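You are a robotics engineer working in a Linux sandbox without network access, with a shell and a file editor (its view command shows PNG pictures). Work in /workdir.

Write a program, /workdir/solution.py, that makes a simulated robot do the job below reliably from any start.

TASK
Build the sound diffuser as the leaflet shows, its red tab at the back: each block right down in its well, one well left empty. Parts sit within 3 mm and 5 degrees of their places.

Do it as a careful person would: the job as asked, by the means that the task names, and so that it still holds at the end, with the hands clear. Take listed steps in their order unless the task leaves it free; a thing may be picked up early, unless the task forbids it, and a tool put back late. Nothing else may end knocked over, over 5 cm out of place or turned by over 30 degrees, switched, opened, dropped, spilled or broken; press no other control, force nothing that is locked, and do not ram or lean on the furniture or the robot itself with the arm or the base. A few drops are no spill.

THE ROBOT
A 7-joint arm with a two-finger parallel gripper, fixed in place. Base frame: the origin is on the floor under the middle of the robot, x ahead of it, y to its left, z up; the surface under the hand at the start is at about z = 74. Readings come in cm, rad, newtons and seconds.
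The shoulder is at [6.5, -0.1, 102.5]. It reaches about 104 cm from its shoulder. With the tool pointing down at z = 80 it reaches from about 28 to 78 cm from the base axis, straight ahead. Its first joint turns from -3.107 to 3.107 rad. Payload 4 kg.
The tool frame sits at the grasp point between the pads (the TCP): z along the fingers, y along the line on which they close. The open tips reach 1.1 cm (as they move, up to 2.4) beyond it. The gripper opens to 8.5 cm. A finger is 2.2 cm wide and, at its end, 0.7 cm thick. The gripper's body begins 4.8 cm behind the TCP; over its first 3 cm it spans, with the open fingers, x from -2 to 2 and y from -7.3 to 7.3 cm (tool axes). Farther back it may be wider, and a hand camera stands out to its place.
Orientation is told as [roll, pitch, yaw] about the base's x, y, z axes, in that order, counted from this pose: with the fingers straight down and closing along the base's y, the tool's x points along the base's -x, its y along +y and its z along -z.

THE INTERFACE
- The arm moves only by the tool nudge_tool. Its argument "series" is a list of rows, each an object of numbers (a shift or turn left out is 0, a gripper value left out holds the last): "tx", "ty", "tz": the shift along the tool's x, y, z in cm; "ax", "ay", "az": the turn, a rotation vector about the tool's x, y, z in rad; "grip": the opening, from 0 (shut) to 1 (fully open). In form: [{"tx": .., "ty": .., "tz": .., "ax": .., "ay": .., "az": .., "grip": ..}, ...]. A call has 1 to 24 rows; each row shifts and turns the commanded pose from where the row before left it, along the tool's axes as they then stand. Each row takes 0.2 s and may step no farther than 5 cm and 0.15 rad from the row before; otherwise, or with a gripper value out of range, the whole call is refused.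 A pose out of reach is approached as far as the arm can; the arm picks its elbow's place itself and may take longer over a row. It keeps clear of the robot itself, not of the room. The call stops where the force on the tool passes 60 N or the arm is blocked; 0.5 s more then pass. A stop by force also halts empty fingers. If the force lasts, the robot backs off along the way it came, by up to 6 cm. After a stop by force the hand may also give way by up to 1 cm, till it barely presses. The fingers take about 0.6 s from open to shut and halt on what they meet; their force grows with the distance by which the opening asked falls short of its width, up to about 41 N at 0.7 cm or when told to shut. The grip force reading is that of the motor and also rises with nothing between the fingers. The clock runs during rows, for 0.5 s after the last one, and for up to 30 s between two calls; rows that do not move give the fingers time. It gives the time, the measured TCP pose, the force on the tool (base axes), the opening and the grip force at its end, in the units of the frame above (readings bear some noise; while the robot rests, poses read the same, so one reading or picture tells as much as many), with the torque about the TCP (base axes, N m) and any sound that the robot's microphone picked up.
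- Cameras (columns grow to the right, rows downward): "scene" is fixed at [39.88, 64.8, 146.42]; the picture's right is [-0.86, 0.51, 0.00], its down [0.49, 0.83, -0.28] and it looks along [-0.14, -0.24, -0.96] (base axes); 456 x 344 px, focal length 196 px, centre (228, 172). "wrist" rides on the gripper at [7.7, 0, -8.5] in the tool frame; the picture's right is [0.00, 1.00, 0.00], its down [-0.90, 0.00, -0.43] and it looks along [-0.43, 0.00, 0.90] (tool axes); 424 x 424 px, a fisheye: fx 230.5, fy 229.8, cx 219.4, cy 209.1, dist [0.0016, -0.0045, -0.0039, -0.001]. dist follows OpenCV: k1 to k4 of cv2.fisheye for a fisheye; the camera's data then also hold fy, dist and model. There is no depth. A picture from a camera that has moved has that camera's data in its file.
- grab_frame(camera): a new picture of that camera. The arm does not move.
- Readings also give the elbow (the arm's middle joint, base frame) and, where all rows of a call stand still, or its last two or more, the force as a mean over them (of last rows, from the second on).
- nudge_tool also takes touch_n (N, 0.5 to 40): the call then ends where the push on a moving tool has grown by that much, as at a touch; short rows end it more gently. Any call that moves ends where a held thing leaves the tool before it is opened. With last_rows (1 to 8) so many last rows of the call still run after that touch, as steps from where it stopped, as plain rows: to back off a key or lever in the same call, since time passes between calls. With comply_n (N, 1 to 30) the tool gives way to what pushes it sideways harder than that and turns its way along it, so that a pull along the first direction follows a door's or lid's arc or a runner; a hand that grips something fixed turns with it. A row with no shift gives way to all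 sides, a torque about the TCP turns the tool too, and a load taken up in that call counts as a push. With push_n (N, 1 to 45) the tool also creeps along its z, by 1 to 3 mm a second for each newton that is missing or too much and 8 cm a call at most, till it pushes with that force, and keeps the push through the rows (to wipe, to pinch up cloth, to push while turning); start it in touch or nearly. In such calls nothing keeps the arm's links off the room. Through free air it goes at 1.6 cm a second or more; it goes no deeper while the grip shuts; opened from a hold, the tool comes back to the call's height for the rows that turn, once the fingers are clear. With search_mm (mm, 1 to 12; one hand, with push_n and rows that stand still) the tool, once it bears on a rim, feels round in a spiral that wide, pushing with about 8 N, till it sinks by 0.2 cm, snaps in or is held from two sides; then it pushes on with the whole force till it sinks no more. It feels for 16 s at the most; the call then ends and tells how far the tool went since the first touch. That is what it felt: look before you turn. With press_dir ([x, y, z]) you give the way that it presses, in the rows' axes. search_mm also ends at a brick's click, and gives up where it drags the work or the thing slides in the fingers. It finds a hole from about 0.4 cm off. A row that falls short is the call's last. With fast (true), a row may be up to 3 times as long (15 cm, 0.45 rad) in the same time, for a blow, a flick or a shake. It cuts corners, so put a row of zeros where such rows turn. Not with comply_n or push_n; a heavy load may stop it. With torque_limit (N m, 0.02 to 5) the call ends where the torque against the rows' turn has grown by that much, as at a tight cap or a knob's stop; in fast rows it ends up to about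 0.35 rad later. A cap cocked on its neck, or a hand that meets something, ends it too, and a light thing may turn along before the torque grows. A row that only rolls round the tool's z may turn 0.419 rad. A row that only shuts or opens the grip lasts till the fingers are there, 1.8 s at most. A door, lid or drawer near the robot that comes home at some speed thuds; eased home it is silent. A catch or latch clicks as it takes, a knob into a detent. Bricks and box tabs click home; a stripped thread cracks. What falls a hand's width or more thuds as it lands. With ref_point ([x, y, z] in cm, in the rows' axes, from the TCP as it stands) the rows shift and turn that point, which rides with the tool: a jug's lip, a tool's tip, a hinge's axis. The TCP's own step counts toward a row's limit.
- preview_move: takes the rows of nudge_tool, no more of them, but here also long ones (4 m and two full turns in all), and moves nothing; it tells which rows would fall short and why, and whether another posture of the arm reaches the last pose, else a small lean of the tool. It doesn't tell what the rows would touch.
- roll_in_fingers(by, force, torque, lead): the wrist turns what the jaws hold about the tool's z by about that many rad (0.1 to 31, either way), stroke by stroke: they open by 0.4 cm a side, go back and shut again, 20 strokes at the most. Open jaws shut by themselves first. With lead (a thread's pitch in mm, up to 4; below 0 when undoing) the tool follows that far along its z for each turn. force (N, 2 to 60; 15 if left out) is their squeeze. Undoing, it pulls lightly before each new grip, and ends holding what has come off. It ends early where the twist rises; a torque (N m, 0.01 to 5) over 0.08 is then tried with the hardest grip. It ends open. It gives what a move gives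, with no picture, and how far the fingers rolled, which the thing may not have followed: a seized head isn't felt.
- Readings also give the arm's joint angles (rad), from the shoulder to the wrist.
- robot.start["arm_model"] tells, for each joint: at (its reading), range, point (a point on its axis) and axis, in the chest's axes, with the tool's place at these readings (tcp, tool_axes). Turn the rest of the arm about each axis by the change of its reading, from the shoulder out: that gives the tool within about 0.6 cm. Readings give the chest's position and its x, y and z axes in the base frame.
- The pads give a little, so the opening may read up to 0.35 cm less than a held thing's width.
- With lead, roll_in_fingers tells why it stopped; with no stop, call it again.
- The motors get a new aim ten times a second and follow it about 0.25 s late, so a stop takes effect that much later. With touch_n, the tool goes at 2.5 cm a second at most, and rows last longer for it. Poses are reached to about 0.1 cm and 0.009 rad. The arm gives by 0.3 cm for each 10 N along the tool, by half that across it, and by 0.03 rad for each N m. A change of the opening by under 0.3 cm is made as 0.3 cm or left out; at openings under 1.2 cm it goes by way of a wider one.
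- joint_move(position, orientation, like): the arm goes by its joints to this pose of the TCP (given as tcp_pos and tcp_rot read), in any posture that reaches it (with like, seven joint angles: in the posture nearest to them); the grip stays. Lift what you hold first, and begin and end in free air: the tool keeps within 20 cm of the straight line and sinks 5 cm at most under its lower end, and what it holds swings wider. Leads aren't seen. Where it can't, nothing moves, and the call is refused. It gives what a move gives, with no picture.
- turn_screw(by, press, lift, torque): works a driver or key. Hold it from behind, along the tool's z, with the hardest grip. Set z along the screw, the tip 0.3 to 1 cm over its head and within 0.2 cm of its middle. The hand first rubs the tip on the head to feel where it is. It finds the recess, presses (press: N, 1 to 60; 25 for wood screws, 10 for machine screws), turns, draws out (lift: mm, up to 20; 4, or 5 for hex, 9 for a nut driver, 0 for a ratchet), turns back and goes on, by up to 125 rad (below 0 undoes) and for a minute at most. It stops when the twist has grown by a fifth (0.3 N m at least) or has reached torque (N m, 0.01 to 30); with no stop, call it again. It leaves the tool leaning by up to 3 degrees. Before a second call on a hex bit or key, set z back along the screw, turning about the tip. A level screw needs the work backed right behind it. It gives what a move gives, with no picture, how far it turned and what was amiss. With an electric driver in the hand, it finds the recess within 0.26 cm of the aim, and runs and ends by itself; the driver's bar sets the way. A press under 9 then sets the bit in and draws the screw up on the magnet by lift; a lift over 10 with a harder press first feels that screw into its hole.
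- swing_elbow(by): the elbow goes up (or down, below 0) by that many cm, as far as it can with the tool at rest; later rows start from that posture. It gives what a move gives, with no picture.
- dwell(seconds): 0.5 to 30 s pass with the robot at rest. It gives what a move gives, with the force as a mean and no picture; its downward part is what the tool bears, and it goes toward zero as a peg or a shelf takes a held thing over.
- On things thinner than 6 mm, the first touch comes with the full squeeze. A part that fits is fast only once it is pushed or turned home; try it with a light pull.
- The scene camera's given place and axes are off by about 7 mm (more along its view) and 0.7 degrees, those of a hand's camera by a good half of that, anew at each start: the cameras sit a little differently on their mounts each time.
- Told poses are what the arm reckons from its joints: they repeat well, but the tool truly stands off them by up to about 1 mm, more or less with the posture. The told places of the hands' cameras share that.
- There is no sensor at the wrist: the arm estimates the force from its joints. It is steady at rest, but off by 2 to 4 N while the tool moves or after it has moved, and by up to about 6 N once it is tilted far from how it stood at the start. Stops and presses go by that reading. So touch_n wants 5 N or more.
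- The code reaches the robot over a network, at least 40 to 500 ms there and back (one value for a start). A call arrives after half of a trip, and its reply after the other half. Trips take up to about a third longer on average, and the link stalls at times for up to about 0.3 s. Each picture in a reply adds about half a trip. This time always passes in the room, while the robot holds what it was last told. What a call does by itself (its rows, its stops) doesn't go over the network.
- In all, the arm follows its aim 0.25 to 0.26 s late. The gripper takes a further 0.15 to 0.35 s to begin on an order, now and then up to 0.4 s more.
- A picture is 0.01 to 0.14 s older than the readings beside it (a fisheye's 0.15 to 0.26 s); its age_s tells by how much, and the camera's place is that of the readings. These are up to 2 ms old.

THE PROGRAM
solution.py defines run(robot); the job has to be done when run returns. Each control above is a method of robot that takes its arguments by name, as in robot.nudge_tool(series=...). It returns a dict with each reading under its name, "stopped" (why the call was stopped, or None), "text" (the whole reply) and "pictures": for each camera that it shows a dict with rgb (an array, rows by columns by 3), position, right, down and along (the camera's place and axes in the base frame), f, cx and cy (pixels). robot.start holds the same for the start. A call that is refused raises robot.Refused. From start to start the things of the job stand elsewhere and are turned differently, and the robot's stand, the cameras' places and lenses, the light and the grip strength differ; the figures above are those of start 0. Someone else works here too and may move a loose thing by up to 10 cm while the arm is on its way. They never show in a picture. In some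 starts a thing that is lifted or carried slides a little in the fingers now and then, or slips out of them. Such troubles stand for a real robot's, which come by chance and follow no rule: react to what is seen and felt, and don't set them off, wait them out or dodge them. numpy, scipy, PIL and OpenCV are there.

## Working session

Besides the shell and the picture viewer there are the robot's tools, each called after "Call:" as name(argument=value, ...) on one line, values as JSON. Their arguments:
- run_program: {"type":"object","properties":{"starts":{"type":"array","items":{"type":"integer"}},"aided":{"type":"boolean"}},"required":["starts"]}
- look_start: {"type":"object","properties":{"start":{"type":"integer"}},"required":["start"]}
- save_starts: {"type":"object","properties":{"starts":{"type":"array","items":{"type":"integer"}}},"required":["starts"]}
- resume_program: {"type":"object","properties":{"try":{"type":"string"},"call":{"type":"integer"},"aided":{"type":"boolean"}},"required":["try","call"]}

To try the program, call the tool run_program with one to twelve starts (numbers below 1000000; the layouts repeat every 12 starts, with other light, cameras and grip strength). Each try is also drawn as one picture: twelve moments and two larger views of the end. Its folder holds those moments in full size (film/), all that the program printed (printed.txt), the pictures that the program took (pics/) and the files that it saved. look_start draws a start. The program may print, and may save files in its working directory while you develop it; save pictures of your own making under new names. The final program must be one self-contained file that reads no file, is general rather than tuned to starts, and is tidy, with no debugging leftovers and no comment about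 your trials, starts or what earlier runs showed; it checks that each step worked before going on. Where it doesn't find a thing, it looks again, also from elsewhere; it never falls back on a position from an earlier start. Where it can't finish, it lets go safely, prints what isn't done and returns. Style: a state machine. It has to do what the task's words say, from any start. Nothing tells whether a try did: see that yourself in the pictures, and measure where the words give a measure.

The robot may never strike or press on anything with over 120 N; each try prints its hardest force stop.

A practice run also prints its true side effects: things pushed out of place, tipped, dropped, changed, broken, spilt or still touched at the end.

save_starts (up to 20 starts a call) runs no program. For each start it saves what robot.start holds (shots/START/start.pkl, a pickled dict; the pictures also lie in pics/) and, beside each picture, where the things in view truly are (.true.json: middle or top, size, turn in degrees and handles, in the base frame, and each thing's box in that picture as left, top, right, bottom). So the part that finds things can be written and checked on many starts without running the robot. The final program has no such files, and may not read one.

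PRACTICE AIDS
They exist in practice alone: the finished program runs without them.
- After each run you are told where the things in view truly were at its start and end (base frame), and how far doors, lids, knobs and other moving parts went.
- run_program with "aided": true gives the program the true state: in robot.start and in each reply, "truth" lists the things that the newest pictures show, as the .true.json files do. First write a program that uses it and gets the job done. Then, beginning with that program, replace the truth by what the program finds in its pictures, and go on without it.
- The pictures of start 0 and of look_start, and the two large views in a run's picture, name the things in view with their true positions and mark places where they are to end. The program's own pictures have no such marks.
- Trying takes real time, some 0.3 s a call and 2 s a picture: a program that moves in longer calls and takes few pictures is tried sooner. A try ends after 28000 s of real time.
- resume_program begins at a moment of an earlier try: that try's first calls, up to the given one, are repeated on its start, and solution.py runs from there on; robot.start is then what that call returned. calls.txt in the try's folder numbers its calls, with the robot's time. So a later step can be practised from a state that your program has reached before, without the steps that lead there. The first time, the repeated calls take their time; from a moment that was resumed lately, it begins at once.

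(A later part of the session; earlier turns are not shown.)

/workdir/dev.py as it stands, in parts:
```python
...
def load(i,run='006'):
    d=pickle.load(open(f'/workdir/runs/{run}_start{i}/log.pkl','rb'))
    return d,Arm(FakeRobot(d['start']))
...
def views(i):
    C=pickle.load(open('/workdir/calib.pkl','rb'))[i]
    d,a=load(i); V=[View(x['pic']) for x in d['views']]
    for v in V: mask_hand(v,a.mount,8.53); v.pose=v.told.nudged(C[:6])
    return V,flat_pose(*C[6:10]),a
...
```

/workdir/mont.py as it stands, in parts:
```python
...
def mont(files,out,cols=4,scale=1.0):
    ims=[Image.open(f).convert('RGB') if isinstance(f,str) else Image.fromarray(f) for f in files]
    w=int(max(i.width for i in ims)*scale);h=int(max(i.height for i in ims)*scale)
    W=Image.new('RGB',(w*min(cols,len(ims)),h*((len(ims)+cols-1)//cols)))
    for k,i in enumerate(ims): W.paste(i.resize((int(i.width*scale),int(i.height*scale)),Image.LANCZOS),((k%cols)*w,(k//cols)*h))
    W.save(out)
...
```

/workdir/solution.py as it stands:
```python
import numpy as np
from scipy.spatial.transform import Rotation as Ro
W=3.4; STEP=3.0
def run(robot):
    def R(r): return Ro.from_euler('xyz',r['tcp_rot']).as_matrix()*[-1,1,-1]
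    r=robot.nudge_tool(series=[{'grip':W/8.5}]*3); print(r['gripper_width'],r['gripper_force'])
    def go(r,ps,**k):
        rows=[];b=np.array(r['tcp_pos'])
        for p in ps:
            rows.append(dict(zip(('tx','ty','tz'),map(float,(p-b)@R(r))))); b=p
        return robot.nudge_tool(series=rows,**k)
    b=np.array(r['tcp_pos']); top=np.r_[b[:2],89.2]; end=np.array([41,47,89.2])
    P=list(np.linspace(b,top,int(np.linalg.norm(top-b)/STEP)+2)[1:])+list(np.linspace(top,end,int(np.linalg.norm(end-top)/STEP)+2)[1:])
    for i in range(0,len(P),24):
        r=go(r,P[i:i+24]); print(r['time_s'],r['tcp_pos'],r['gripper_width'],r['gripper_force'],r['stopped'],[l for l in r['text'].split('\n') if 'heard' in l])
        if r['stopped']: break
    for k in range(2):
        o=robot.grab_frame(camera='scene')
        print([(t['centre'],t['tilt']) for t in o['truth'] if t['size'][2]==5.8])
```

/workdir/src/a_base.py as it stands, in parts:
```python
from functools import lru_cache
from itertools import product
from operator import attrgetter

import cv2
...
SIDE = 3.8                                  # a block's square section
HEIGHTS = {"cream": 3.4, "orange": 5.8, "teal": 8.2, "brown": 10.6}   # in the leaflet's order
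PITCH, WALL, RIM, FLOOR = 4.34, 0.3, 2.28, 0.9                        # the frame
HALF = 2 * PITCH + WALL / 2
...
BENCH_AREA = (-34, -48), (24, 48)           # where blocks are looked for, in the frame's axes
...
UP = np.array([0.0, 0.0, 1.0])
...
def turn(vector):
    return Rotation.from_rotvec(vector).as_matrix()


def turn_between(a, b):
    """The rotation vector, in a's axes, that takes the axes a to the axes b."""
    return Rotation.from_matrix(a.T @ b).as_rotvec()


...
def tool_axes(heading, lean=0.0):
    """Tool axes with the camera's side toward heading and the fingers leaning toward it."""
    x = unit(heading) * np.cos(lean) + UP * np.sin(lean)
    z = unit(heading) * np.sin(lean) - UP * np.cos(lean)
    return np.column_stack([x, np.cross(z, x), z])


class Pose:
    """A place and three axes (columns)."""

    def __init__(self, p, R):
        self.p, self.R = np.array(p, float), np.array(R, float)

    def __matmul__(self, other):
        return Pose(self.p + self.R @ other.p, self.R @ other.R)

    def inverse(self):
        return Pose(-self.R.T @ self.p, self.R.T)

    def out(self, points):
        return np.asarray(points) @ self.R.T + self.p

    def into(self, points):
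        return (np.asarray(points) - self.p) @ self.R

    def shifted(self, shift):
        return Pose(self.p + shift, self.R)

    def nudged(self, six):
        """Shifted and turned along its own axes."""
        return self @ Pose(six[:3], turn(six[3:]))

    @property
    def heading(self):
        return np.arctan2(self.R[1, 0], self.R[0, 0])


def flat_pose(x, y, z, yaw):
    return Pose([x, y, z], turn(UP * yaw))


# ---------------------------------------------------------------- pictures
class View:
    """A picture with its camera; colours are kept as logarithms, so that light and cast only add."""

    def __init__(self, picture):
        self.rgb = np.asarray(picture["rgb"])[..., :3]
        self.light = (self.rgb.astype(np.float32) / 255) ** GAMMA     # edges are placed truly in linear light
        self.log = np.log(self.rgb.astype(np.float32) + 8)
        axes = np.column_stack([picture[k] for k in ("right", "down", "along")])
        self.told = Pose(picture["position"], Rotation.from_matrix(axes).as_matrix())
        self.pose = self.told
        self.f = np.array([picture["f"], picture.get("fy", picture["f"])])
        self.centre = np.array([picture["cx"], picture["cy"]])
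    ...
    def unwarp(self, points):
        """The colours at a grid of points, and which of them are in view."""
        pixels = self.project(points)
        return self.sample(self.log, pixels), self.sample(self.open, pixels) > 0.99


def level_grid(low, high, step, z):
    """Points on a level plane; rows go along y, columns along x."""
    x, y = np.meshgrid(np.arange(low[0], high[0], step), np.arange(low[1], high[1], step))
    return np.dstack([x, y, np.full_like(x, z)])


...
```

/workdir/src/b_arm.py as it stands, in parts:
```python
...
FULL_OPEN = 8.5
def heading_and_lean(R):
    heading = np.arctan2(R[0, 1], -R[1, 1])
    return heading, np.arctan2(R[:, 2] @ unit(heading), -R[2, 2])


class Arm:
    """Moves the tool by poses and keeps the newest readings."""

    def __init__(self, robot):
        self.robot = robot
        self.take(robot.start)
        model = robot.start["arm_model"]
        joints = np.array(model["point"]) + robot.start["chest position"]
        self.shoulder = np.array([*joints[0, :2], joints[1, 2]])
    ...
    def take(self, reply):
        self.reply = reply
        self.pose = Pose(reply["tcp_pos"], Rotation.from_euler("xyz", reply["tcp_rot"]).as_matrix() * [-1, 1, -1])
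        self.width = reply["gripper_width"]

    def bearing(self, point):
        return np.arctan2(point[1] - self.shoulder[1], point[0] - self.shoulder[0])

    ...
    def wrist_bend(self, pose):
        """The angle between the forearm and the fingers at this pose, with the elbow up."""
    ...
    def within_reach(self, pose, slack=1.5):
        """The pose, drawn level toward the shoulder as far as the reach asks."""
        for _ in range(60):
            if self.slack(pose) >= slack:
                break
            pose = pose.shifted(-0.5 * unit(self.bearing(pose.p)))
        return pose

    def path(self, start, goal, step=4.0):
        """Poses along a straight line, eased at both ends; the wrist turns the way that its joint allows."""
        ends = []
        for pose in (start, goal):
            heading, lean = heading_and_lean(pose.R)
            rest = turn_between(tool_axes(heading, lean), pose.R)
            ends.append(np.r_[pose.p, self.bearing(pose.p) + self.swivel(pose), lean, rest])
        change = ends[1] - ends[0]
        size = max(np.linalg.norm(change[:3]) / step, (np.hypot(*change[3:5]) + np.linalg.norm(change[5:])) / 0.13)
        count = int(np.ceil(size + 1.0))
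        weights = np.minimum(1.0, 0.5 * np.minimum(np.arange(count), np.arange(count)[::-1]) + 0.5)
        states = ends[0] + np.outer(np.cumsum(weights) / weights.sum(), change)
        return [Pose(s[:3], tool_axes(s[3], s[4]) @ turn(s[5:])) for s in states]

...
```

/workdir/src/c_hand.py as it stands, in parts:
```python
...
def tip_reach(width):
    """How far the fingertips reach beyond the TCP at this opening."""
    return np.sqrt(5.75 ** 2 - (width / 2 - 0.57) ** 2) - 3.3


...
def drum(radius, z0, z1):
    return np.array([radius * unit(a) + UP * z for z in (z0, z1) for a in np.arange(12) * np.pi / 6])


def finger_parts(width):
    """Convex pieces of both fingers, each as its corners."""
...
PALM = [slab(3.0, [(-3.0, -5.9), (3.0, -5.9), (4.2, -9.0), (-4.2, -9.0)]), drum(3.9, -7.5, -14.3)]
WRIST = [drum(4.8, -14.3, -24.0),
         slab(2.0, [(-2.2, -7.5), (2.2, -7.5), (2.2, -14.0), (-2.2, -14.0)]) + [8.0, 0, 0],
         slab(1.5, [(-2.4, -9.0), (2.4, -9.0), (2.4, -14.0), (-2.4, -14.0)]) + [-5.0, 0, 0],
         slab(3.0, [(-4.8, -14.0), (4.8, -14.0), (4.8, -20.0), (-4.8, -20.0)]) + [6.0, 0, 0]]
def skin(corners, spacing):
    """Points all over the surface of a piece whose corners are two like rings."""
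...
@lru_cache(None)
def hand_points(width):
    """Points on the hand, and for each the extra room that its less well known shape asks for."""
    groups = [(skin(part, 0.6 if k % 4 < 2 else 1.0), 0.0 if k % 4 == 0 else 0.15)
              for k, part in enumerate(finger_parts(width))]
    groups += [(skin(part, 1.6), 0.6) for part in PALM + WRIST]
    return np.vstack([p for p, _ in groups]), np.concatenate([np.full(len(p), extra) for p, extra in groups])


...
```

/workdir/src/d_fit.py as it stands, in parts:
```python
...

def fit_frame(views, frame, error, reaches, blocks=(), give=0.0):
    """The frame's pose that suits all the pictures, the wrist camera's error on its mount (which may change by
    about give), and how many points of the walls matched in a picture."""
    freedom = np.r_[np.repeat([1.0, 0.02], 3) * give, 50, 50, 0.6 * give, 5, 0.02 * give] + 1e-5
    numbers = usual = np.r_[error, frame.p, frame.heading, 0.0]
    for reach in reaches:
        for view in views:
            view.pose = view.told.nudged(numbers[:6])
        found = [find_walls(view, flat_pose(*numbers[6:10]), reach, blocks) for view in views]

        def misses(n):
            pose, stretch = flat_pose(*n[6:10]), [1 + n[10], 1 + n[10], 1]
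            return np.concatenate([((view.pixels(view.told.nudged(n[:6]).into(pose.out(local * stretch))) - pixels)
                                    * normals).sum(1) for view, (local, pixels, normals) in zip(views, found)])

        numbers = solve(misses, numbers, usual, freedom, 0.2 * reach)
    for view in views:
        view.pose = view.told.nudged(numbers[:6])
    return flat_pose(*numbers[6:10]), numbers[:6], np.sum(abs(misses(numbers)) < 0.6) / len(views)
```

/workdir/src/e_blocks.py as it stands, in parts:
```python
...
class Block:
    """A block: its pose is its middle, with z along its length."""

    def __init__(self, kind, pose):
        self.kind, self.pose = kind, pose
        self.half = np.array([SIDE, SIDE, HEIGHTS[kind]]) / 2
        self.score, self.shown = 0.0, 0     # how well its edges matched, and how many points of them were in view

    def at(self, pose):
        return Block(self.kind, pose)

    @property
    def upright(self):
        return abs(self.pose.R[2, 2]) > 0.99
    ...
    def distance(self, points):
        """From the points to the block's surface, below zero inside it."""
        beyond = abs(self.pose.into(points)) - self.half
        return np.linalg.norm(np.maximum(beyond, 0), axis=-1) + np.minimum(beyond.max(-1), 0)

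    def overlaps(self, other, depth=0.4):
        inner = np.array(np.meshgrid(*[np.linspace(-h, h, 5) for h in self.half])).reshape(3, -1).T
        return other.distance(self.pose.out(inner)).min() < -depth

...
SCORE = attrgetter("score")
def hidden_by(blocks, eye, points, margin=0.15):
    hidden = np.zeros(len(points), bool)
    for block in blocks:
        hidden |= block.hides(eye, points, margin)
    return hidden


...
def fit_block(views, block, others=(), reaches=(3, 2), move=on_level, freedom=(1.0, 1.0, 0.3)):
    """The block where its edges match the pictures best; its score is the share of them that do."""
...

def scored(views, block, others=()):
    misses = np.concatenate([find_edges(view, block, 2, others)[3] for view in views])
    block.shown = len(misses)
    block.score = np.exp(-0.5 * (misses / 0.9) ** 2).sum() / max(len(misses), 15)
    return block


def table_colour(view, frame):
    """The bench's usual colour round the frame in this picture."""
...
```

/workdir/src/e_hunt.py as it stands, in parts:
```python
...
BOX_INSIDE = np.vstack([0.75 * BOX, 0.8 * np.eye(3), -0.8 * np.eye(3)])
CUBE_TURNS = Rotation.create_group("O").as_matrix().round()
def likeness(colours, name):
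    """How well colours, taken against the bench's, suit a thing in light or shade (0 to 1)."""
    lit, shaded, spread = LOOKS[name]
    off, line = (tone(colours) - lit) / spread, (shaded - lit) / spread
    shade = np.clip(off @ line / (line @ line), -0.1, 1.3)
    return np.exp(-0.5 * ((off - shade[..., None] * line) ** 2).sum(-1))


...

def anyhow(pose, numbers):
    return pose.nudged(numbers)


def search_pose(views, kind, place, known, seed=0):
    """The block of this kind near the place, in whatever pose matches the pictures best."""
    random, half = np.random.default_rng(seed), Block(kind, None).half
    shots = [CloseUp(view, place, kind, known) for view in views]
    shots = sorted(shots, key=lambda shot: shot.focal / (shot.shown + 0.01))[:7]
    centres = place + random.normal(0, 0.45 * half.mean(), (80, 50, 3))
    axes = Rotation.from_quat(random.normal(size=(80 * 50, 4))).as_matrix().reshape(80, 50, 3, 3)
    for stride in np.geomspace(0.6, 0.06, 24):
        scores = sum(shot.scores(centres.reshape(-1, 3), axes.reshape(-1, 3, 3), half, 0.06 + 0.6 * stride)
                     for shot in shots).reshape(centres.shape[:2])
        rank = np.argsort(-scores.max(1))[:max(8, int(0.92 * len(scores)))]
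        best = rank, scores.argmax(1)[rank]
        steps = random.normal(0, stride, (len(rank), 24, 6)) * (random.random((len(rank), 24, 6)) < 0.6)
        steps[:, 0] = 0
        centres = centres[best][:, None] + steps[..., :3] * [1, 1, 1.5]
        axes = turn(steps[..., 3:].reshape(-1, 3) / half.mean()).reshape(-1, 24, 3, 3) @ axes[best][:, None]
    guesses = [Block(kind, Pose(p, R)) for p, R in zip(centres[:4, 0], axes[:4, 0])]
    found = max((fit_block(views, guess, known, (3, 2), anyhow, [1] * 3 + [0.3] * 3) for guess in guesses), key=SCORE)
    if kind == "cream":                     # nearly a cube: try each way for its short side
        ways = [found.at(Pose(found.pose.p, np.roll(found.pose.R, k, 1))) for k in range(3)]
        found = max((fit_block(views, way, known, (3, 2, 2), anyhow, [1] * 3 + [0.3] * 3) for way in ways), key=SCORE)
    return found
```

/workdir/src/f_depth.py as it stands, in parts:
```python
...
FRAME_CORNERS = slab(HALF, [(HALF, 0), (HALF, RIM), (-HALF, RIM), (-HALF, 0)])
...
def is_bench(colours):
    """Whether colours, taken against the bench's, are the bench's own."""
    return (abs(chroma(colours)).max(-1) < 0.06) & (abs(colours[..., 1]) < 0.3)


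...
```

```bash
cd /workdir && cat src/a_base.py src/b_arm.py src/c_hand.py > solution.py && cat >> solution.py <<'E'

def run(robot):
    np.set_printoptions(suppress=True,precision=2,linewidth=200)
    arm=Arm(robot); cmd=arm.pose; rng=np.random.default_rng(1)
    A=[];B=[]
    for k in range(14):
        d=np.r_[rng.normal(0,1.2,3)*[1,1,.3],rng.normal(0,.03,3)]
        m=arm.pose.nudged(d).nudged(d); cmd=cmd.nudged(d).nudged(d)
        arm.take(robot.nudge_tool(series=[dict(zip(("tx","ty","tz","ax","ay","az"),map(float,d)))]*2+[{}]))
        A.append(np.linalg.norm(arm.pose.p-cmd.p)); B.append(np.linalg.norm(arm.pose.p-m.p))
    print('vs cumulated',np.array(A)); print('vs measured',np.array(B))
    for rows in ([dict(tz=10),dict(tx=-10)],[dict(tz=10),dict(ty=60),dict(ty=-60)],[dict(az=3.0),dict(az=3.0)],[dict(ax=-1.3),dict(tz=3)]):
        o=robot.preview_move(series=rows); print({k:v for k,v in o.items() if k!='pictures'})
E
```

```text
(no output)
```

Call:
run_program(starts=[1], aided=true)

```text
start 1: the program ran to its end; ended at 18 s after 18 calls; force stops 0; side effects: none; picture: runs/013_start1/film.png
truly, at the start (base frame, cm): diffuser block middle [48.2, 29.5, 78.1], turned -148.0 degrees; diffuser block middle [23.9, 27.9, 75.7], turned -43.0 degrees; diffuser block middle [56.4, 38.8, 79.3], turned -81.0 degrees; diffuser block middle [33.7, 30.6, 76.9], turned 95.0 degrees; diffuser block middle [23.4, 37.2, 76.9], turned -49.0 degrees; diffuser block middle [51.9, 23.5, 79.3], turned 40.0 degrees; diffuser block middle [40.0, 24.0, 78.1], turned -116.0 degrees; diffuser block middle [33.0, 54.5, 79.3], turned 126.0 degrees; diffuser block middle [29.6, 23.0, 75.7], turned 30.0 degrees; diffuser block middle [23.5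, 51.0, 78.1], turned 20.0 degrees; diffuser block middle [16.1, 33.0, 75.7], turned 32.0 degrees; diffuser block middle [6.7, 60.5, 75.7], turned 39.0 degrees; diffuser block middle [16.2, 42.6, 78.1], turned -59.0 degrees; diffuser block middle [33.5, 14.8, 76.9], turned -46.0 degrees; diffuser block middle [23.7, 61.8, 79.3], turned -169.0 degrees; thumb nut middle [14.3, 64.3, 92.2], turned -45.0 degrees
truly, at the end (base frame, cm): diffuser block middle [48.2, 29.5, 78.1], turned -148.0 degrees; diffuser block middle [23.9, 27.9, 75.7], turned -43.0 degrees; diffuser block middle [56.4, 38.8, 79.3], turned -81.0 degrees; diffuser block middle [33.7, 30.6, 76.9], turned 95.0 degrees; diffuser block middle [23.4, 37.2, 76.9], turned -49.0 degrees; diffuser block middle [51.9, 23.5, 79.3], turned 40.0 degrees; diffuser block middle [40.0, 24.0, 78.1], turned -116.0 degrees; diffuser block middle [33.0, 54.5, 79.3], turned 126.0 degrees; diffuser block middle [29.6, 23.0, 75.7], turned 30.0 degrees; diffuser block middle [23.5, 51.0, 78.1], turned 20.0 degrees; diffuser block middle [16.1, 33.0, 75.7], turned 32.0 degrees; diffuser block middle [6.7, 60.5, 75.7], turned 39.0 degrees; diffuser block middle [16.2, 42.6, 78.1], turned -59.0 degrees; diffuser block middle [33.5, 14.8, 76.9], turned -46.0 degrees; diffuser block middle [23.7, 61.8, 79.3], turned -169.0 degrees; blown valve middle [12.9, 51.1, 79.4], turned -45.0 degrees
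e tool turned by [-0.506, -0.087, 0.035] rad about the base axes)', 'would fall short': 'row 1, 2 (row 1: joint 4, 7 at its end (1 is at the shoulder); short by 0.1 cm and 0.384 rad; no clear posture reaches the last pose from here; it does with the tool turned by [-0.506, -0.087, 0.035] rad about the base axes)', 'truth': [{'name': 'diffuser block', 'centre': [48.2, 29.5, 78.1], 'size': [3.8, 3.8, 8.2], 'yaw': -148.0, 'tilt': 0, 'foot_top_z': [74.0, 82.2]}, {'name': 'diffuser block', 'centre': [23.9, 27.9, 75.7], 'size': [3.8, 3.8, 3.4], 'yaw': -43.0, 'tilt': 0, 'foot_top_z': [74.0, 77.4]}, {'name': 'diffuser block', 'centre': [56.4, 38.8, 79.3], 'size': [3.8, 3.8, 10.6], 'yaw': -81.0, 'tilt': 0, 'foot_top_z': [74.0, 84.6]}, {'name': 'diffuser block', 'centre': [33.7, 30.6, 76.9], 'size': [3.8, 3.8, 5.8], 'yaw': 95.0, 'tilt': 0, 'foot_top_z': [74.0, 79.8]}, {'name': 'diffuser block', 'centre': [23.4, 37.2, 76.9], 'size': [3.8, 3.8, 5.8], 'yaw': -49.0, 'tilt': 0, 'foot_top_z': [74.0, 79.8]}, {'name': 'diffuser block', 'centre': [51.9, 23.5, 79.3], 'size': [3.8, 3.8, 10.6], 'yaw': 40.0, 'tilt': 0, 'foot_top_z': [74.0, 84.6]}, {'name': 'diffuser block', 'centre': [40.0, 24.0, 78.1], 'size': [3.8, 3.8, 8.2], 'yaw': -116.0, 'tilt': 0, 'foot_top_z': [74.0, 82.2]}, {'name': 'diffuser block', 'centre': [33.0, 54.5, 79.3], 'size': [3.8, 3.8, 10.6], 'yaw': 126.0, 'tilt': 0, 'foot_top_z': [74.0, 84.6]}, {'name': 'diffuser block', 'centre': [29.6, 23.0, 75.7], 'size': [3.8, 3.8, 3.4], 'yaw': 30.0, 'tilt': 0, 'foot_top_z': [74.0, 77.4]}, {'name': 'diffuser block', 'centre': [23.5, 51.0, 78.1], 'size': [3.8, 3.8, 8.2], 'yaw': 20.0, 'tilt': 0, 'foot_top_z': [74.0, 82.2]}, {'name': 'diffuser block', 'centre': [16.1, 33.0, 75.7], 'size': [3.8, 3.8, 3.4], 'yaw': 32.0, 'tilt': 0, 'foot_top_z':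 [74.0, 77.4]}, {'name': 'diffuser block', 'centre': [6.7, 60.5, 75.7], 'size': [3.8, 3.8, 3.4], 'yaw': 39.0, 'tilt': 0, 'foot_top_z': [74.0, 77.4]}, {'name': 'diffuser block', 'centre': [16.2, 42.6, 78.1], 'size': [3.8, 3.8, 8.2], 'yaw': -59.0, 'tilt': 0, 'foot_top_z': [74.0, 82.2]}, {'name': 'diffuser block', 'centre': [33.5, 14.8, 76.9], 'size': [3.8, 3.8, 5.8], 'yaw': -46.0, 'tilt': 0, 'foot_top_z': [74.0, 79.8]}, {'name': 'diffuser block', 'centre': [23.7, 61.8, 79.3], 'size': [3.8, 3.8, 10.6], 'yaw': -169.0, 'tilt': 0, 'foot_top_z': [74.0, 84.6]}, {'name': 'blown valve', 'centre': [12.9, 51.1, 79.4], 'size': [3.2, 3.2, 9.2], 'yaw': -45.0, 'tilt': 0, 'foot_top_z': [74.8, 84.0]}]}
```

```bash
cd /workdir && sed "s/, 'truth'.*//" runs/013_start1/printed.txt | cut -c1-520
```

```text
vs cumulated [0.09 0.03 0.04 0.06 0.08 0.03 0.06 0.05 0.07 0.11 0.03 0.05 0.05 0.04]
vs measured [0.09 0.07 0.06 0.04 0.13 0.07 0.07 0.06 0.09 0.08 0.11 0.07 0.05 0.04]
{'stopped': None, 'text': 'every row is in reach', 'every row is in reach': ''
{'stopped': None, 'text': 'would fall short: row 2, 3 (row 2: joint 4 at its end (1 is at the shoulder); short by 27.0 cm and 0.0 rad; another posture of the arm reaches the last pose)', 'would fall short': 'row 2, 3 (row 2: joint 4 at its end (1 is at the shoulder); short by 27.0 cm and 0.0 rad; another posture of the arm reaches the last pose)'
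{'stopped': None, 'text': "would fall short: row 2 (row 2: the arm would meet the robot's body; short by 0.0 cm and 1.082 rad; another posture of the arm reaches the last pose)", 'would fall short': "row 2 (row 2: the arm would meet the robot's body; short by 0.0 cm and 1.082 rad; another posture of the arm reaches the last pose)"
{'stopped': None, 'text': 'would fall short: row 1, 2 (row 1: joint 4, 7 at its end (1 is at the shoulder); short by 0.1 cm and 0.384 rad; no clear posture reaches the last pose from here; it does with the tool turned by [-0.506, -0.087, 0.035] rad about the base axes)', 'would fall short': 'row 1, 2 (row 1: joint 4, 7 at its end (1 is at the shoulder); short by 0.1 cm and 0.384 rad; no clear posture reaches the last pose from here; it does with the tool turned by [-0.506, -0.087, 0.035] rad about the base axes)'
```

```bash
cd /workdir
mkdir -p old && cp -r src old/src_v1 && python3 - <<'E'
import re
p='src/a_base.py'; s=open(p).read()
s=s.replace('''from functools import lru_cache
from itertools import product
from operator import attrgetter
''','''"""Builds the sound diffuser: reads the leaflet, then seats the blocks kind by kind, watching and feeling each step."""
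from collections import Counter, namedtuple
from functools import lru_cache
from itertools import islice, product
from operator import attrgetter
''')
s=s.replace('''    @property
    def heading(self):''','''    def step_to(self, other):
        """The shift and the turn, along its own axes, that take it to the other pose."""
        return np.r_[self.into(other.p), turn_between(self.R, other.R)]

    def near(self, other, distance, angle):
        step = self.step_to(other)
        return np.linalg.norm(step[:3]) < distance and np.linalg.norm(step[3:]) < angle

    @property
    def heading(self):''')
open(p,'w').write(s)

p='src/b_arm.py'; s=open(p).read()
s=s[:s.index('    def path(self')]+'''    def line(self, start, goal, count=20):
        """Poses along a straight line; the wrist turns the way that its joint allows."""
        ends = []
        for pose in (start, goal):
            heading, lean = heading_and_lean(pose.R)
            rest = turn_between(tool_axes(heading, lean), pose.R)
            ends.append(np.r_[pose.p, self.bearing(pose.p) + self.swivel(pose), lean, rest])
        return [Pose(s[:3], tool_axes(s[3], s[4]) @ turn(s[5:])) for s in np.linspace(*ends, count)]

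    def rows(self, poses):
        steps = [a.step_to(b) for a, b in zip([self.pose, *poses], poses)]
        return [dict(zip(("tx", "ty", "tz", "ax", "ay", "az"), map(float, step))) for step in steps]

    def can_follow(self, poses):
        return "fall short" not in self.robot.preview_move(series=self.rows(poses))["text"]

    def follow(self, poses, **options):
        """Runs through the poses, one to a row; False if the robot stopped or fell short on the way."""
        for first in range(0, len(poses), 24):
            part = poses[first:first + 24]
            self.take(self.robot.nudge_tool(series=self.rows(part), **options))
            if self.reply["stopped"] or not self.pose.near(part[-1], 0.9, 0.028):
                return False
        return True

    def go(self, goal, step=4.0, **options):
        return self.follow(paced(self.line(self.pose, goal), step) + [goal], **options)

    def rise(self, height):
        if self.pose.p[2] < height - 0.5:
            self.go(self.within_reach(Pose([*self.pose.p[:2], height], self.pose.R), 0.4), 3.0)

    def sink(self, depth, step):
        """Goes straight down by this much; False if it met something first."""
        drops = np.linspace(0, depth, int(abs(depth) / step) + 2)[1:]
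        return self.follow([self.pose.shifted(-UP * drop) for drop in drops], touch_n=8)

    def feel_in(self):
        """Presses down lightly and feels round for the way in."""
        self.take(self.robot.nudge_tool(series=[{}] * 3, push_n=12, search_mm=8, press_dir=(-self.pose.R[2]).tolist()))

    def grip(self, width):
        self.take(self.robot.nudge_tool(series=[{"grip": float(min(1.0, width / FULL_OPEN))}, {}, {}]))

    def raise_elbow(self):
        self.take(self.robot.swing_elbow(by=15))
'''
s=s.replace('''class Arm:''','''def paced(poses, step):
    """Poses for rows of at most this step along the line through the given ones, eased at both ends."""
    moves = np.array([a.step_to(b) for a, b in zip(poses, poses[1:])])
    sizes = np.maximum(np.linalg.norm(moves[:, :3], axis=1) / step, np.linalg.norm(moves[:, 3:], axis=1) / 0.12)
    marks = np.r_[0, np.cumsum(sizes + 1e-9)]
    rows = np.arange(int(marks[-1]) + 2)
    weights = np.where((rows == 0) | (rows == rows[-1]), 0.5, 1.0)
    places = np.interp(np.cumsum(weights) / weights.sum() * marks[-1], marks, np.arange(len(poses)))
    return [poses[k].nudged(moves[k] * (at - k)) for at, k in zip(places, np.minimum(places, len(moves) - 1).astype(int))]


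class Arm:''')
open(p,'w').write(s)

p='src/c_hand.py'; s=open(p).read()
s=s.replace("WRIST = [drum(4.8, -14.3, -24.0),","WRIST = [drum(4.8, -14.3, -36.0),")
s=s.replace('''def hand_points(width):
    """Points on the hand, and for each the extra room that its less well known shape asks for."""
    groups = [(skin(part, 0.6 if k % 4 < 2 else 1.0), 0.0 if k % 4 == 0 else 0.15)
              for k, part in enumerate(finger_parts(width))]
    groups += [(skin(part, 1.6), 0.6) for part in PALM + WRIST]
''','''def hand_points(width, shut):
    """Points on the hand at this opening and on its pads when shut that far, and the extra room that each asks for."""
    groups = [(skin(part, 0.6 if k % 4 < 2 else 1.0), 0.0 if k % 4 == 0 else 0.15)
              for k, part in enumerate(finger_parts(width))]
    groups += [(skin(pad, 1.0), 0.0) for pad in finger_parts(shut)[::4]]
    groups += [(skin(part, 1.6), 0.6) for part in PALM + WRIST]
''')
open(p,'w').write(s)

p='src/d_fit.py'; s=open(p).read()
s=s.replace('''def fit_frame(views, frame, error, reaches, blocks=(), give=0.0):
    """The frame's pose that suits all the pictures, the wrist camera's error on its mount (which may change by
    about give), and how many points of the walls matched in a picture."""
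    freedom = np.r_[np.repeat([1.0, 0.02], 3) * give, 50, 50, 0.6 * give, 5, 0.02 * give] + 1e-5
''','''def fit_frame(views, frame, error, reaches, blocks=(), give=0.0, roam=50.0):
    """The frame's pose that suits all the pictures (it may change by about roam), the wrist camera's error on its
    mount (it may change by about give), and how many points of the walls matched in a picture."""
    freedom = np.r_[np.repeat([1.0, 0.02], 3) * give, roam, roam, 0.6 * give, 0.05 * roam, 0.02 * give] + 1e-5
''')
open(p,'w').write(s)

p='src/e_blocks.py'; s=open(p).read()
s=s.replace('''    """A block: its pose is its middle, with z along its length."""

    def __init__(self, kind, pose):
        self.kind, self.pose = kind, pose
''','''    """A block: its pose is its middle, with z along its length; well is where it is seated, if it is."""

    def __init__(self, kind, pose, well=None):
        self.kind, self.pose, self.well = kind, pose, well
''')
s=s.replace('''    @property
    def corners(self):''','''    @property
    def bottom(self):
        return 2 * self.pose.p[2] - self.top

    def flat_on(self, height):
        """Whether it stands or lies at about this height on one of its faces."""
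        return abs(self.pose.R[2]).max() > 0.997 and abs(self.bottom - height) < 0.4

    def resting(self, height):
        """The block as it would rest at this height on the face that looks most nearly down."""
        axis = self.pose.R[:, np.argmax(abs(self.pose.R[2]))]
        level = self.at(Pose(self.pose.p, turn(np.cross(axis, UP) * np.sign(axis[2])) @ self.pose.R))
        return self.at(level.pose.shifted(UP * (height - level.bottom)))

    def ways(self):
        """The block, and if it is nearly a cube, its like with the short side along each other axis."""
        count = 3 if np.ptp(self.half) < 0.3 else 1
        return [self.at(Pose(self.pose.p, np.roll(self.pose.R, k, 1))) for k in range(count)]

    @property
    def corners(self):''')
s=s.replace('''def scored(views''','''def anyhow(pose, numbers):
    return pose.nudged(numbers)


def refit(views, block, others, table, reaches=(3, 2)):
    """The block measured anew: freely if several pictures show it off the bench, else along the level."""
    if len(views) > 1 and not block.flat_on(table):
        fits = [fit_block(views, way, others, (*reaches, 2), anyhow, [1] * 3 + [0.3] * 3) for way in block.ways()]
        block = max(fits, key=SCORE)
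        if not block.flat_on(table):
            return block
    ways = [way.resting(table) for way in block.ways()] if block.flat_on(table) else [block]
    fits = [fit_block(views, way, others, reaches) for way in ways]
    return max(fits, key=lambda fit: fit.score + 0.05 * (fit is fits[0]))


def between_pads(tool):
    """How a held block may sit otherwise than thought: along the pads, turned between them, and a little else."""
    def move(pose, n):
        hold = tool.inverse() @ pose
        return tool @ Pose(hold.p + [n[0], n[3], n[1]], turn([n[4], n[2], n[5]]) @ hold.R)
    return move


def fit_held(view, tool, block, slide):
    """The held block where the picture shows it; it may have slid down by this much, or turned between the pads."""
    move, down = between_pads(tool), -tool.R[2]
    for tilts in ([0.0], np.arange(-0.4, 0.41, 0.04)):
        guesses = [scored([view], block.at(move(block.pose, [drop * down[0], drop * down[2], tilt, 0, 0, 0])))
                   for drop in np.arange(0, slide + 0.01, 0.15) for tilt in tilts]
        fits = [fit_block([view], guess, (), (3, 2), move, (0.2, 0.2, 0.02, 0.05, 0.005, 0.005))
                for guess in sorted(guesses, key=SCORE)[-3:]]
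        found = max(fits, key=SCORE)
        if found.score > 0.55:
            break
    return found


def scored(views''')
open(p,'w').write(s)

p='src/e_hunt.py'; s=open(p).read()
s=s.replace('''def anyhow(pose, numbers):
    return pose.nudged(numbers)


def search_pose(views, kind, place, known, seed=0):''','''def search_pose(views, kind, place, known, table):''')
s=s.replace("np.random.default_rng(seed), Block","np.random.default_rng(0), Block")
s=s[:s.index('    found = max((fit_block(views, guess, known, (3, 2), anyhow')]+'''    return max((refit(views, guess, known, table) for guess in guesses), key=SCORE)


def colour_share(views, block, known):
    """How surely the block's inside shows its kind's colour where nothing hides it (0 to 1)."""
    points, total, looks = block.pose.out(BOX_INSIDE * block.half), 0.0, 1.0
    for view in views:
        colours, seen = view.unwarp(points)
        seen &= ~hidden_by(known, view.pose.p, points)
        own, bench = (likeness(colours[seen] - view.table, name) for name in (block.kind, "bench"))
        total, looks = total + (own / (own + bench + 0.04)).sum(), looks + seen.sum()
    return total / looks


def merit(views, block, known, room):
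    """How well a guess matches by its edges and its colour; less if it floats or takes another thing's room."""
    lowest = room.gaps(skin(block.corners, 1.0), known).min()
    sound = lowest < 0.6 and block.bottom > room.table - 0.5 and not any(block.overlaps(other, 0.6) for other in known)
    return block.score * min(1.0, 0.4 + colour_share(views, block, known)) * (1.0 if sound else 0.5)
'''
open(p,'w').write(s)

p='src/f_depth.py'; s=open(p).read()
s+='''

def bench_outline(views, frame, step=0.5):
    """The corners (frame's axes) of the bench's top, as far as the pictures show it bare."""
    grid = level_grid((-60, -60), (60, 60), step, 0.0)
    bare, looks = 0, 0
    for view in views:
        colours, seen = view.unwarp(frame.out(grid))
        bare, looks = bare + (seen & is_bench(colours - view.table)), looks + seen
    patches = cv2.morphologyEx(np.uint8(bare > 0.5 * looks), cv2.MORPH_OPEN, np.ones((7, 7), np.uint8))
    return cv2.convexHull(np.float32(np.vstack([grid[patches > 0], FRAME_CORNERS])[:, :2]))[:, 0]
'''
open(p,'w').write(s)
E
cat > src/g_plan.py <<'E'


# ---------------------------------------------------------------- room for the hand
CLEAR = 1.8                                 # a carried block passes this high over things
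ABOVE_BLOCKS = 12.5                         # the fingers pass this high, wherever a block may have come to stand
FRAME_BOXES = (HALF, RIM), (HALF + 1.6, 0.9)                    # half width and height: the frame, and its cleats


def box_distance(beyond):
    return np.linalg.norm(np.maximum(beyond, 0), axis=-1) + np.minimum(beyond.max(-1), 0)


class Room:
    """Distances to the bench, the frame, given blocks, and other things (each taken as a column)."""

    CELL, SIZE, HIGH = 0.5, 60.0, 40.0

    def __init__(self, frame, cloud, outline):
        self.frame, self.table = frame, frame.p[2]
        self.heights = np.zeros((int(2 * self.SIZE / self.CELL),) * 2, np.float32)
        np.maximum.at(self.heights, self.cells(cloud), cloud[:, 2])
        free = np.arange(0, self.HIGH, self.CELL) >= self.heights[..., None]
        free[0, 0, 0] = False
        self.field = ndimage.distance_transform_edt(free, self.CELL).astype(np.float32)
        self.inland = ndimage.distance_transform_edt(self.footprint(outline), self.CELL)

    def cells(self, local):
        index = np.clip(np.round((local[..., :2] + self.SIZE) / self.CELL).astype(int), 0, len(self.heights) - 1)
        return index[..., 0], index[..., 1]

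    def footprint(self, local):
        corners = cv2.convexHull(np.column_stack(self.cells(local)[::-1]).astype(np.int32))
        return cv2.fillConvexPoly(np.zeros_like(self.heights), corners, 1.0)

    def to_edge(self, points):
        """How far it is to the bench's edge."""
        return self.inland[self.cells(self.frame.into(points))]

    def to_frame(self, points):
        """How far it is to the frame, along the level."""
        return box_distance(abs(self.frame.into(points)[..., :2]) - HALF)

    def gaps(self, points, blocks):
        """Each point's distance to the nearest thing, as far as it is under 4 cm."""
        local = self.frame.into(points)
        gaps = ndimage.map_coordinates(self.field, (local + [self.SIZE, self.SIZE, 0]).T / self.CELL, order=1, mode="nearest")
        gaps = np.minimum(np.minimum(gaps - 0.4, local[:, 2]), 4.0)
        low = local[:, 2] < RIM + 4
        for half, height in FRAME_BOXES:
            gaps[low] = np.minimum(gaps[low], box_distance(np.c_[abs(local[low, :2]) - half, local[low, 2] - height]))
        x, y, z = points.T
        for block in blocks:
            reach, middle = abs(block.pose.R) @ block.half + 3, block.pose.p
            near = (abs(x - middle[0]) < reach[0]) & (abs(y - middle[1]) < reach[1]) & (z < middle[2] + reach[2])
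            if near.any():
                gaps[near] = np.minimum(gaps[near], block.distance(points[near]))
        return gaps

    def hand_gap(self, tool, width, shut, blocks):
        points, extra = hand_points(round(width, 1), round(shut, 1))
        return (self.gaps(tool.out(points), blocks) - extra).min()

    def skyline(self, blocks):
        """The heights of all things over the bench, each made a little wider."""
        heights = np.maximum(self.heights, self.footprint(FRAME_CORNERS) * RIM)
        for block in blocks:
            heights = np.maximum(heights, self.footprint(self.frame.into(block.corners)) * (block.top - self.table))
        return cv2.dilate(heights, cv2.getStructuringElement(cv2.MORPH_ELLIPSE, (7, 7)))

    def lift(self, skyline, points):
        """How far the points have to rise to be over the skyline."""
        local = self.frame.into(points)
        return (skyline[self.cells(local)] - local[..., 2]).max(-1)

    def spots(self, block, blocks, least_move=0.0, count=5):
        """Free places on the bench for a block, the roomiest and nearest first."""
        points = self.frame.out(level_grid(*BENCH_AREA, 1.0, 0.0)).reshape(-1, 3)
        room = ndimage.distance_transform_edt(self.skyline(blocks) < 0.5, self.CELL)[self.cells(self.frame.into(points))]
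        far = np.linalg.norm((points - block.pose.p)[:, :2], axis=1)
        costs = 4 * np.exp(-room / 3) + 4 * np.exp(-self.to_edge(points) / 5) + 0.02 * far + 0.03 * self.to_frame(points)
        costs[(room < 1.8) | (self.to_edge(points) < 5) | (self.to_frame(points) < 5) | (far < least_move)] = np.inf
        spots = []
        while len(spots) < count and np.isfinite(costs.min()):
            spots.append(points[costs.argmin()])
            costs[np.linalg.norm(points - spots[-1], axis=1) < 6] = np.inf
        return spots


# ---------------------------------------------------------------- choosing grips and ways
Plan = namedtuple("Plan", "cost block grip opening width goal there")
COST = attrgetter("cost")
LIKE_TURNS = [R for R in CUBE_TURNS if abs(R[2, 2]) == 1]       # turns that leave a block as it is
PAD = level_grid((-1.0, -3.6), (1.1, 0.0), 0.25, 0.0).reshape(-1, 3)[:, [0, 2, 1]]
LET_GO = 1.1                                # the fingers open by this much to let a block go
STEEPEST = np.radians(63)


def holds(block):
    """Ways to take a block: what the pads' purchase costs, the tool's pose in the block's axes, and the width."""
    for stance in CUBE_TURNS:
        rising, half = block.pose.R[2] @ stance, block.half @ abs(stance)
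        if rising[2] < 0.5 or abs(rising[1]) > 0.72 or half[1] > 3:
            continue
        places = (0.0,) if half[0] < 2.5 else (1.7 - half[0], 0.0, half[0] - 1.7)
        for along, lean, deeper in product(places, np.radians(np.arange(-60, 61, 5)), (1.4, 0.7, 0.35, 0.0, -0.5)):
            R = tool_axes(0.0, lean)
            tip = Pose([along, 0, half[2] - 1.7] + R[:, 2] * (deeper - 1.1 * abs(np.sin(lean))), R)
            area = np.all(abs(tip.out(PAD)) < half, 1).sum() / 16
            if area > 1.5:
                yield 6 / area ** 2, Pose(0 * UP, stance) @ tip.shifted(-R[:, 2] * tip_reach(2 * half[1])), 2 * half[1]


def way_in(grip):
    """The pose from which the open fingers slide down onto a block, along their pads."""
    back = UP - grip.R[:, 1] * grip.R[2, 1]
    return grip.shifted(3.5 * back / np.linalg.norm(back))


def worry(gap, least):
    """What a tight gap costs a plan."""
    return 6 * np.exp(-gap / 0.25) + 1.2 * np.exp(-gap / 1.2) if gap > least else np.inf


def lean_cost(downward):
    lean = np.arccos(min(1.0, downward))
    return (lean / 0.44) ** 2 if lean < STEEPEST else np.inf


class Planner:
    def __init__(self, arm, room):
        self.arm, self.room = arm, room

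    def strain(self, tool):
        """What the arm's posture costs at this pose and above it; infinite where the arm can't."""
        slack, swivel = self.arm.slack(tool.shifted(UP * 4)), abs(self.arm.swivel(tool))
        if min(slack, self.arm.slack(tool)) < 0.6 or swivel > 2.75 or self.arm.wrist_bend(tool) > 1.93:
            return np.inf
        high = np.exp(-max(0.0, self.arm.slack(tool.shifted(UP * 12))) / 1.5)
        return lean_cost(-tool.R[2, 2]) + 1.5 * np.exp(-slack) + 1.5 * high + 0.06 * swivel ** 3 - 0.5 * tool.R[2, 0]

    def pick(self, block, grip, width, others):
        """What the hand's nearness to things costs at this grip, and the best opening to come down with."""
        poses = [grip] if block.upright else [grip, way_in(grip), way_in(grip).shifted(UP * 3)]
        options = []
        for play in (0.45, 0.7, 1.1):
            points, extra = hand_points(round(width + 2 * play, 1), round(width, 1))
            gap = min(self.room.hand_gap(pose, width + 2 * play, width, others) for pose in poses)
            own = min(block.distance(pose.out(points[extra > 0])).min() for pose in poses)
            options.append((worry(gap, 0.05) + worry(min(play, own + 0.3), 0.4), width + 2 * play))
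            if gap <= 0.05:
                break
        return min(options)

    def places(self, plan, goals, others):
        """The plan, finished in each way in which its grip can set the block at one of the goals."""
        hold = plan.block.pose.inverse() @ plan.grip
        for (extra, goal), like in product(goals, LIKE_TURNS):
            goal = Block(goal.kind, Pose(goal.pose.p, goal.pose.R @ like), goal.well)
            there = goal.pose @ hold
            cost = self.strain(there) if abs(there.R[2, 1]) < 0.1 and there.R[2, 2] < 0 else np.inf
            if np.isfinite(cost):
                cost += 0.5 * worry(self.room.hand_gap(there, plan.width + LET_GO, plan.width, others), 0.1)
            if np.isfinite(cost):
                cost += extra + 0.02 * np.linalg.norm(goal.pose.p - plan.block.pose.p)
                yield plan._replace(cost=plan.cost + cost, goal=goal, there=there)

    def plans(self, errands, blocks, effort=500):
        """Plans for errands (a block, and its goals with their extra costs), the cheapest first."""
        rough = []
        for block, goals in errands:
            others = [other for other in blocks if other is not block]
            goals = [(extra, goal) for extra, goal in goals if is_open(goal, others)]
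            if not goals or not is_open(block, others):
                continue
            ups = np.unique(np.round([goal.pose.R[2] @ like for _, goal in goals for like in LIKE_TURNS]), axis=0)
            for cost, hold, width in holds(block):
                least = min((lean_cost(-up @ hold.R[:, 2]) for up in ups if abs(up @ hold.R[:, 1]) < 0.1), default=np.inf)
                cost += self.strain(block.pose @ hold) if np.isfinite(least) else np.inf
                if np.isfinite(cost):
                    rough.append((cost + least + 1.0, Plan(cost, block, block.pose @ hold, None, width, None, None), goals, others))
        ready = []
        for bound, plan, goals, others in sorted(rough, key=lambda option: option[0]):
            while ready and ready[0].cost <= bound:
                yield ready.pop(0)
            cost, opening = self.pick(plan.block, plan.grip, plan.width, others)
            if np.isfinite(cost) and not (ready and bound + cost - 0.6 > ready[0].cost + 1.0):
                ready = sorted([*ready, *self.places(plan._replace(cost=plan.cost + cost, opening=opening), goals, others)], key=COST)
                effort -= 1
            if effort <= 0:
                break
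        yield from ready

    def cleared(self, pose, blocks, least=ABOVE_BLOCKS):
        """The pose, raised till the empty hand is well over everything."""
        points, extra = hand_points(FULL_OPEN, SIDE)
        skyline = np.maximum(self.room.skyline(blocks) + 1.0, least)
        return pose.shifted(UP * max(0.0, self.room.lift(skyline, pose.out(points) - np.outer(extra, UP))))

    def hover(self, grip, blocks):
        return self.arm.within_reach(self.cleared(way_in(grip), blocks), 0.4)

    def flight(self, start, goal, blocks):
        """The empty hand's way as three legs: up, across over everything, and down."""
        points, _ = hand_points(FULL_OPEN, SIDE)
        skyline, line = np.maximum(self.room.skyline(blocks), ABOVE_BLOCKS), self.arm.line(start, goal)
        height = max(pose.p[2] + max(0.0, self.room.lift(skyline, pose.out(points)) + 2.5) for pose in line)
        across = [self.arm.within_reach(Pose([*pose.p[:2], height], pose.R), 0.4) for pose in line]
        return [start, across[0]], across, [across[-1], goal]

    def haul(self, start, goal, load, width, blocks):
        """A load's way as two legs: up, and across to over the goal, as low and as far from the bench's edge as may be."""
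        skyline, line = self.room.skyline(blocks), self.arm.line(start, goal, 30)
        hand, extra = hand_points(round(width, 1), round(width, 1))
        points = np.array([np.vstack([pose.out(hand) + np.outer(0.8 - extra, UP), pose.out(skin(load.corners, 1.0))])
                           for pose in line])
        loads = [load.at(pose @ load.pose) for pose in line]
        middles, bottoms = np.array([b.pose.p for b in loads]), np.array([b.bottom for b in loads]) - self.room.table
        level, share = np.array([pose.p[2] for pose in line]), np.linspace(0, 1, len(line))
        best = np.inf, None
        for x, y in product(np.arange(-9, 10, 3), repeat=2):
            bow = np.outer(4 * share * (1 - share), [x, y, 0])
            steps = np.linalg.norm(np.gradient((middles + bow)[:, :2], axis=0), axis=1)
            heights = ndimage.maximum_filter1d(level + self.room.lift(skyline, points + bow[:, None]) + CLEAR, 3)
            heights[0] = max(heights[0], level[0])
            heights = np.minimum(np.maximum.accumulate(heights), np.maximum.accumulate(heights[::-1])[::-1])
            run = np.cumsum(steps)
            heights = (heights - abs(run[:, None] - run)).max(1)
            fall = bottoms + heights - level
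            harm = 0.05 + 0.02 * fall + 3 * np.exp(-self.room.to_edge(middles + bow) / (1 + 0.6 * fall))
            harm += 0.15 * (self.room.to_frame(middles + bow) < 1)
            risk = harm @ (steps + 0.7 * abs(np.gradient(heights))) + 0.4 * harm[0] * fall[0]
            poses = [Pose([*(pose.p + shift)[:2], height], pose.R) for pose, shift, height in zip(line, bow, heights)]
            if risk < best[0]:
                best = min(best, (risk + 50 * (min(map(self.arm.slack, poses)) < 0.3), poses), key=lambda way: way[0])
        across = [self.arm.within_reach(pose, 0.2) for pose in best[1]]
        return [start, across[0]], across


def is_open(block, others):
    """Whether nothing is in the block's way straight up."""
    return not any(block.at(block.pose.shifted(UP * rise)).overlaps(other, 0.5)
                   for other in others if other.distance(block.pose.p) < 9 for rise in (0.0, 1.5, 3.5, 6.0))
E
cat > t22.py <<'E'
from dev import *
PAT=[r.split() for r in ("teal cream brown orange","orange brown - teal","brown cream teal cream","cream teal orange brown")]
ims=[]
for i in map(int,sys.argv[1:]):
    V,F,a=views(i); P,B=pickle.load(open(f'v/cloud{i}.pkl','rb')); B=[Block(k,Pose(p,R)) for k,p,R in B]
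    for v in V: v.table=table_colour(v,F)
    O=bench_outline(V[:10],F)
    t0=time.time(); room=Room(F,P,O); pl=Planner(a,room); out=[]; th=0
    S=5; im=np.dstack([np.clip(room.skyline(B)*16,0,255)]*3).astype(np.uint8); im[room.inland==0,2]=90; im=cv2.resize(im,None,fx=2.5,fy=2.5,interpolation=0)
    for kind in HEIGHTS:
        goals=[Block(kind,F@flat_pose((1.5-r)*PITCH,(1.5-c)*PITCH,FLOOR+HEIGHTS[kind]/2,0),(r,c)) for r in range(4) for c in range(4) if PAT[r][c]==kind]
        while goals:
            p=next(pl.plans([(b,[(0,g) for g in goals]) for b in B if b.kind==kind and not b.well],B),None)
            if p is None: out.append(kind+' FAIL'); break
            B.remove(p.block); goals=[g for g in goals if g.well!=p.goal.well]
            t1=time.time(); up,ac=pl.haul(p.grip,p.there,p.block.at(p.grip.inverse()@p.block.pose),p.width,B); th+=time.time()-t1
            L=F.into([q.p for q in ac]); cv2.polylines(im,[np.int32((L[:,1::-1]+60)*S)],False,dict(cream=(255,255,150),orange=(255,140,0),teal=(0,255,255),brown=(200,0,0))[kind])
            dep=p.block.top-p.grip.out([0,0,2.29])[2]
            out.append(f"{kind[0]} l{np.degrees(heading_and_lean(p.grip.R)[1]):.0f} d{dep:.1f} g{room.hand_gap(p.grip,p.opening,3.8,B):.1f}/{room.hand_gap(p.there,4.9,3.8,B):.1f} h{max(q.p[2] for q in ac)-p.grip.p[2]:.0f}")
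            B.append(p.goal)
    print(i,'edge %.1f'%(-np.interp(0,[0],[room.to_edge(F.out([-15,0,0]))+15])),'|'.join(out),round(time.time()-t0),round(th)); ims.append(im[125:425,90:510])
mont(ims,'v/a.png',3,1)
E
python3 t22.py 0 1 3 4 8 11
```

```text
0 edge -28.5 c l0 d1.2 g2.2/0.8 h4|c l0 d1.2 g2.2/0.8 h6|c l0 d1.2 g2.0/0.7 h4|c l10 d1.0 g2.2/0.8 h6|o l0 d2.4 g2.6/1.3 h6|o l5 d3.0 g2.1/1.2 h6|o l10 d2.2 g2.0/2.0 h10|t l5 d3.0 g2.5/1.4 h10|t l5 d2.3 g3.4/1.0 h11|t l10 d2.9 g2.2/1.4 h8|t l5 d2.3 g1.7/1.2 h11|b l0 d3.1 g3.4/1.3 h11|b l10 d2.9 g3.4/1.4 h11|b l15 d2.8 g2.4/1.4 h11|b l20 d2.0 g2.8/0.6 h13 12 2
1 edge -29.0 c l0 d1.2 g2.0/0.8 h8|c l0 d1.2 g2.2/0.8 h8|c l0 d1.2 g1.8/0.8 h8|c l-20 d0.9 g1.0/0.8 h12|o l0 d2.4 g2.0/1.3 h6|o l5 d3.0 g2.7/1.3 h6|o l0 d2.4 g3.4/2.0 h9|t l5 d3.0 g3.4/1.4 h8|t l0 d2.4 g3.4/1.3 h11|t l0 d2.4 g3.4/1.3 h11|t l0 d2.4 g2.3/0.9 h8|b l0 d3.1 g3.4/1.3 h11|b l5 d3.0 g2.7/1.4 h11|b l0 d3.1 g3.4/1.3 h11|b l5 d2.3 g1.9/1.2 h13 11 2
3 edge -28.5 c l0 d1.2 g2.2/0.8 h5|c l0 d1.2 g1.8/0.8 h6|c l0 d1.2 g1.1/0.8 h5|c l5 d1.1 g1.5/0.8 h6|o l0 d3.1 g2.6/1.3 h6|o l0 d2.4 g3.4/1.3 h6|o l0 d2.4 g3.4/2.0 h9|t l5 d3.0 g3.4/1.4 h8|t l5 d1.9 g1.1/1.2 h11|t l0 d2.4 g1.6/1.3 h11|t l5 d3.0 g1.9/1.4 h8|b l5 d3.0 g3.2/1.4 h11|b l5 d3.0 g2.9/1.2 h11|b l10 d2.2 g2.2/1.4 h11|b l15 d2.1 g3.4/0.8 h13 12 2
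4 edge -28.5 c l0 d1.2 g2.2/0.8 h4|c l0 d1.2 g2.2/0.7 h8|c l0 d1.2 g1.8/0.8 h4|c l10 d1.0 g2.0/0.8 h6|o l0 d2.4 g3.4/1.3 h6|o l10 d2.2 g3.1/2.0 h9|o l5 d2.3 g3.4/1.3 h6|t l5 d3.0 g2.3/1.4 h8|t l5 d2.3 g1.6/1.2 h11|t l5 d2.3 g2.1/1.2 h12|t l15 d2.8 g3.4/1.4 h11|b l5 d3.0 g3.4/1.2 h11|b l15 d2.8 g3.0/1.4 h11|b l20 d2.7 g3.4/1.4 h11|b l20 d2.0 g3.4/0.6 h13 13 2
8 edge -28.5 c l0 d1.2 g2.2/0.8 h4|c l0 d1.2 g2.2/0.8 h6|c l0 d1.2 g1.6/0.8 h4|c l0 d1.2 g1.2/0.8 h8|o l0 d2.4 g3.4/1.3 h6|o l5 d3.0 g2.2/1.3 h6|o l0 d1.7 g1.6/2.7 h9|t l5 d3.0 g3.4/1.4 h8|t l5 d2.3 g1.7/1.2 h11|t l5 d3.0 g1.2/1.4 h8|t l5 d1.1 g0.8/1.2 h11|b l5 d3.0 g2.1/1.4 h11|b l5 d3.0 g3.4/1.2 h11|b l10 d2.9 g2.2/1.4 h11|b l10 d2.2 g3.4/1.0 h13 12 2
11 edge -28.5 c l0 d1.2 g2.2/0.8 h4|c l5 d1.1 g2.2/0.8 h6|c l0 d1.2 g2.2/0.8 h8|c l15 d0.9 g2.2/0.8 h10|o l5 d3.0 g2.2/1.2 h6|o l10 d2.2 g2.0/1.3 h6|o l15 d1.8 g1.3/2.4 h9|t l5 d3.0 g3.4/1.4 h8|t l5 d3.0 g3.2/1.2 h11|t l10 d2.2 g2.0/1.0 h11|t l15 d2.8 g3.4/1.4 h11|b l5 d3.0 g3.4/1.2 h11|b l15 d2.8 g3.4/1.4 h11|b l20 d2.7 g3.4/1.4 h11|b l25 d1.9 g2.7/0.4 h13 12 2
```

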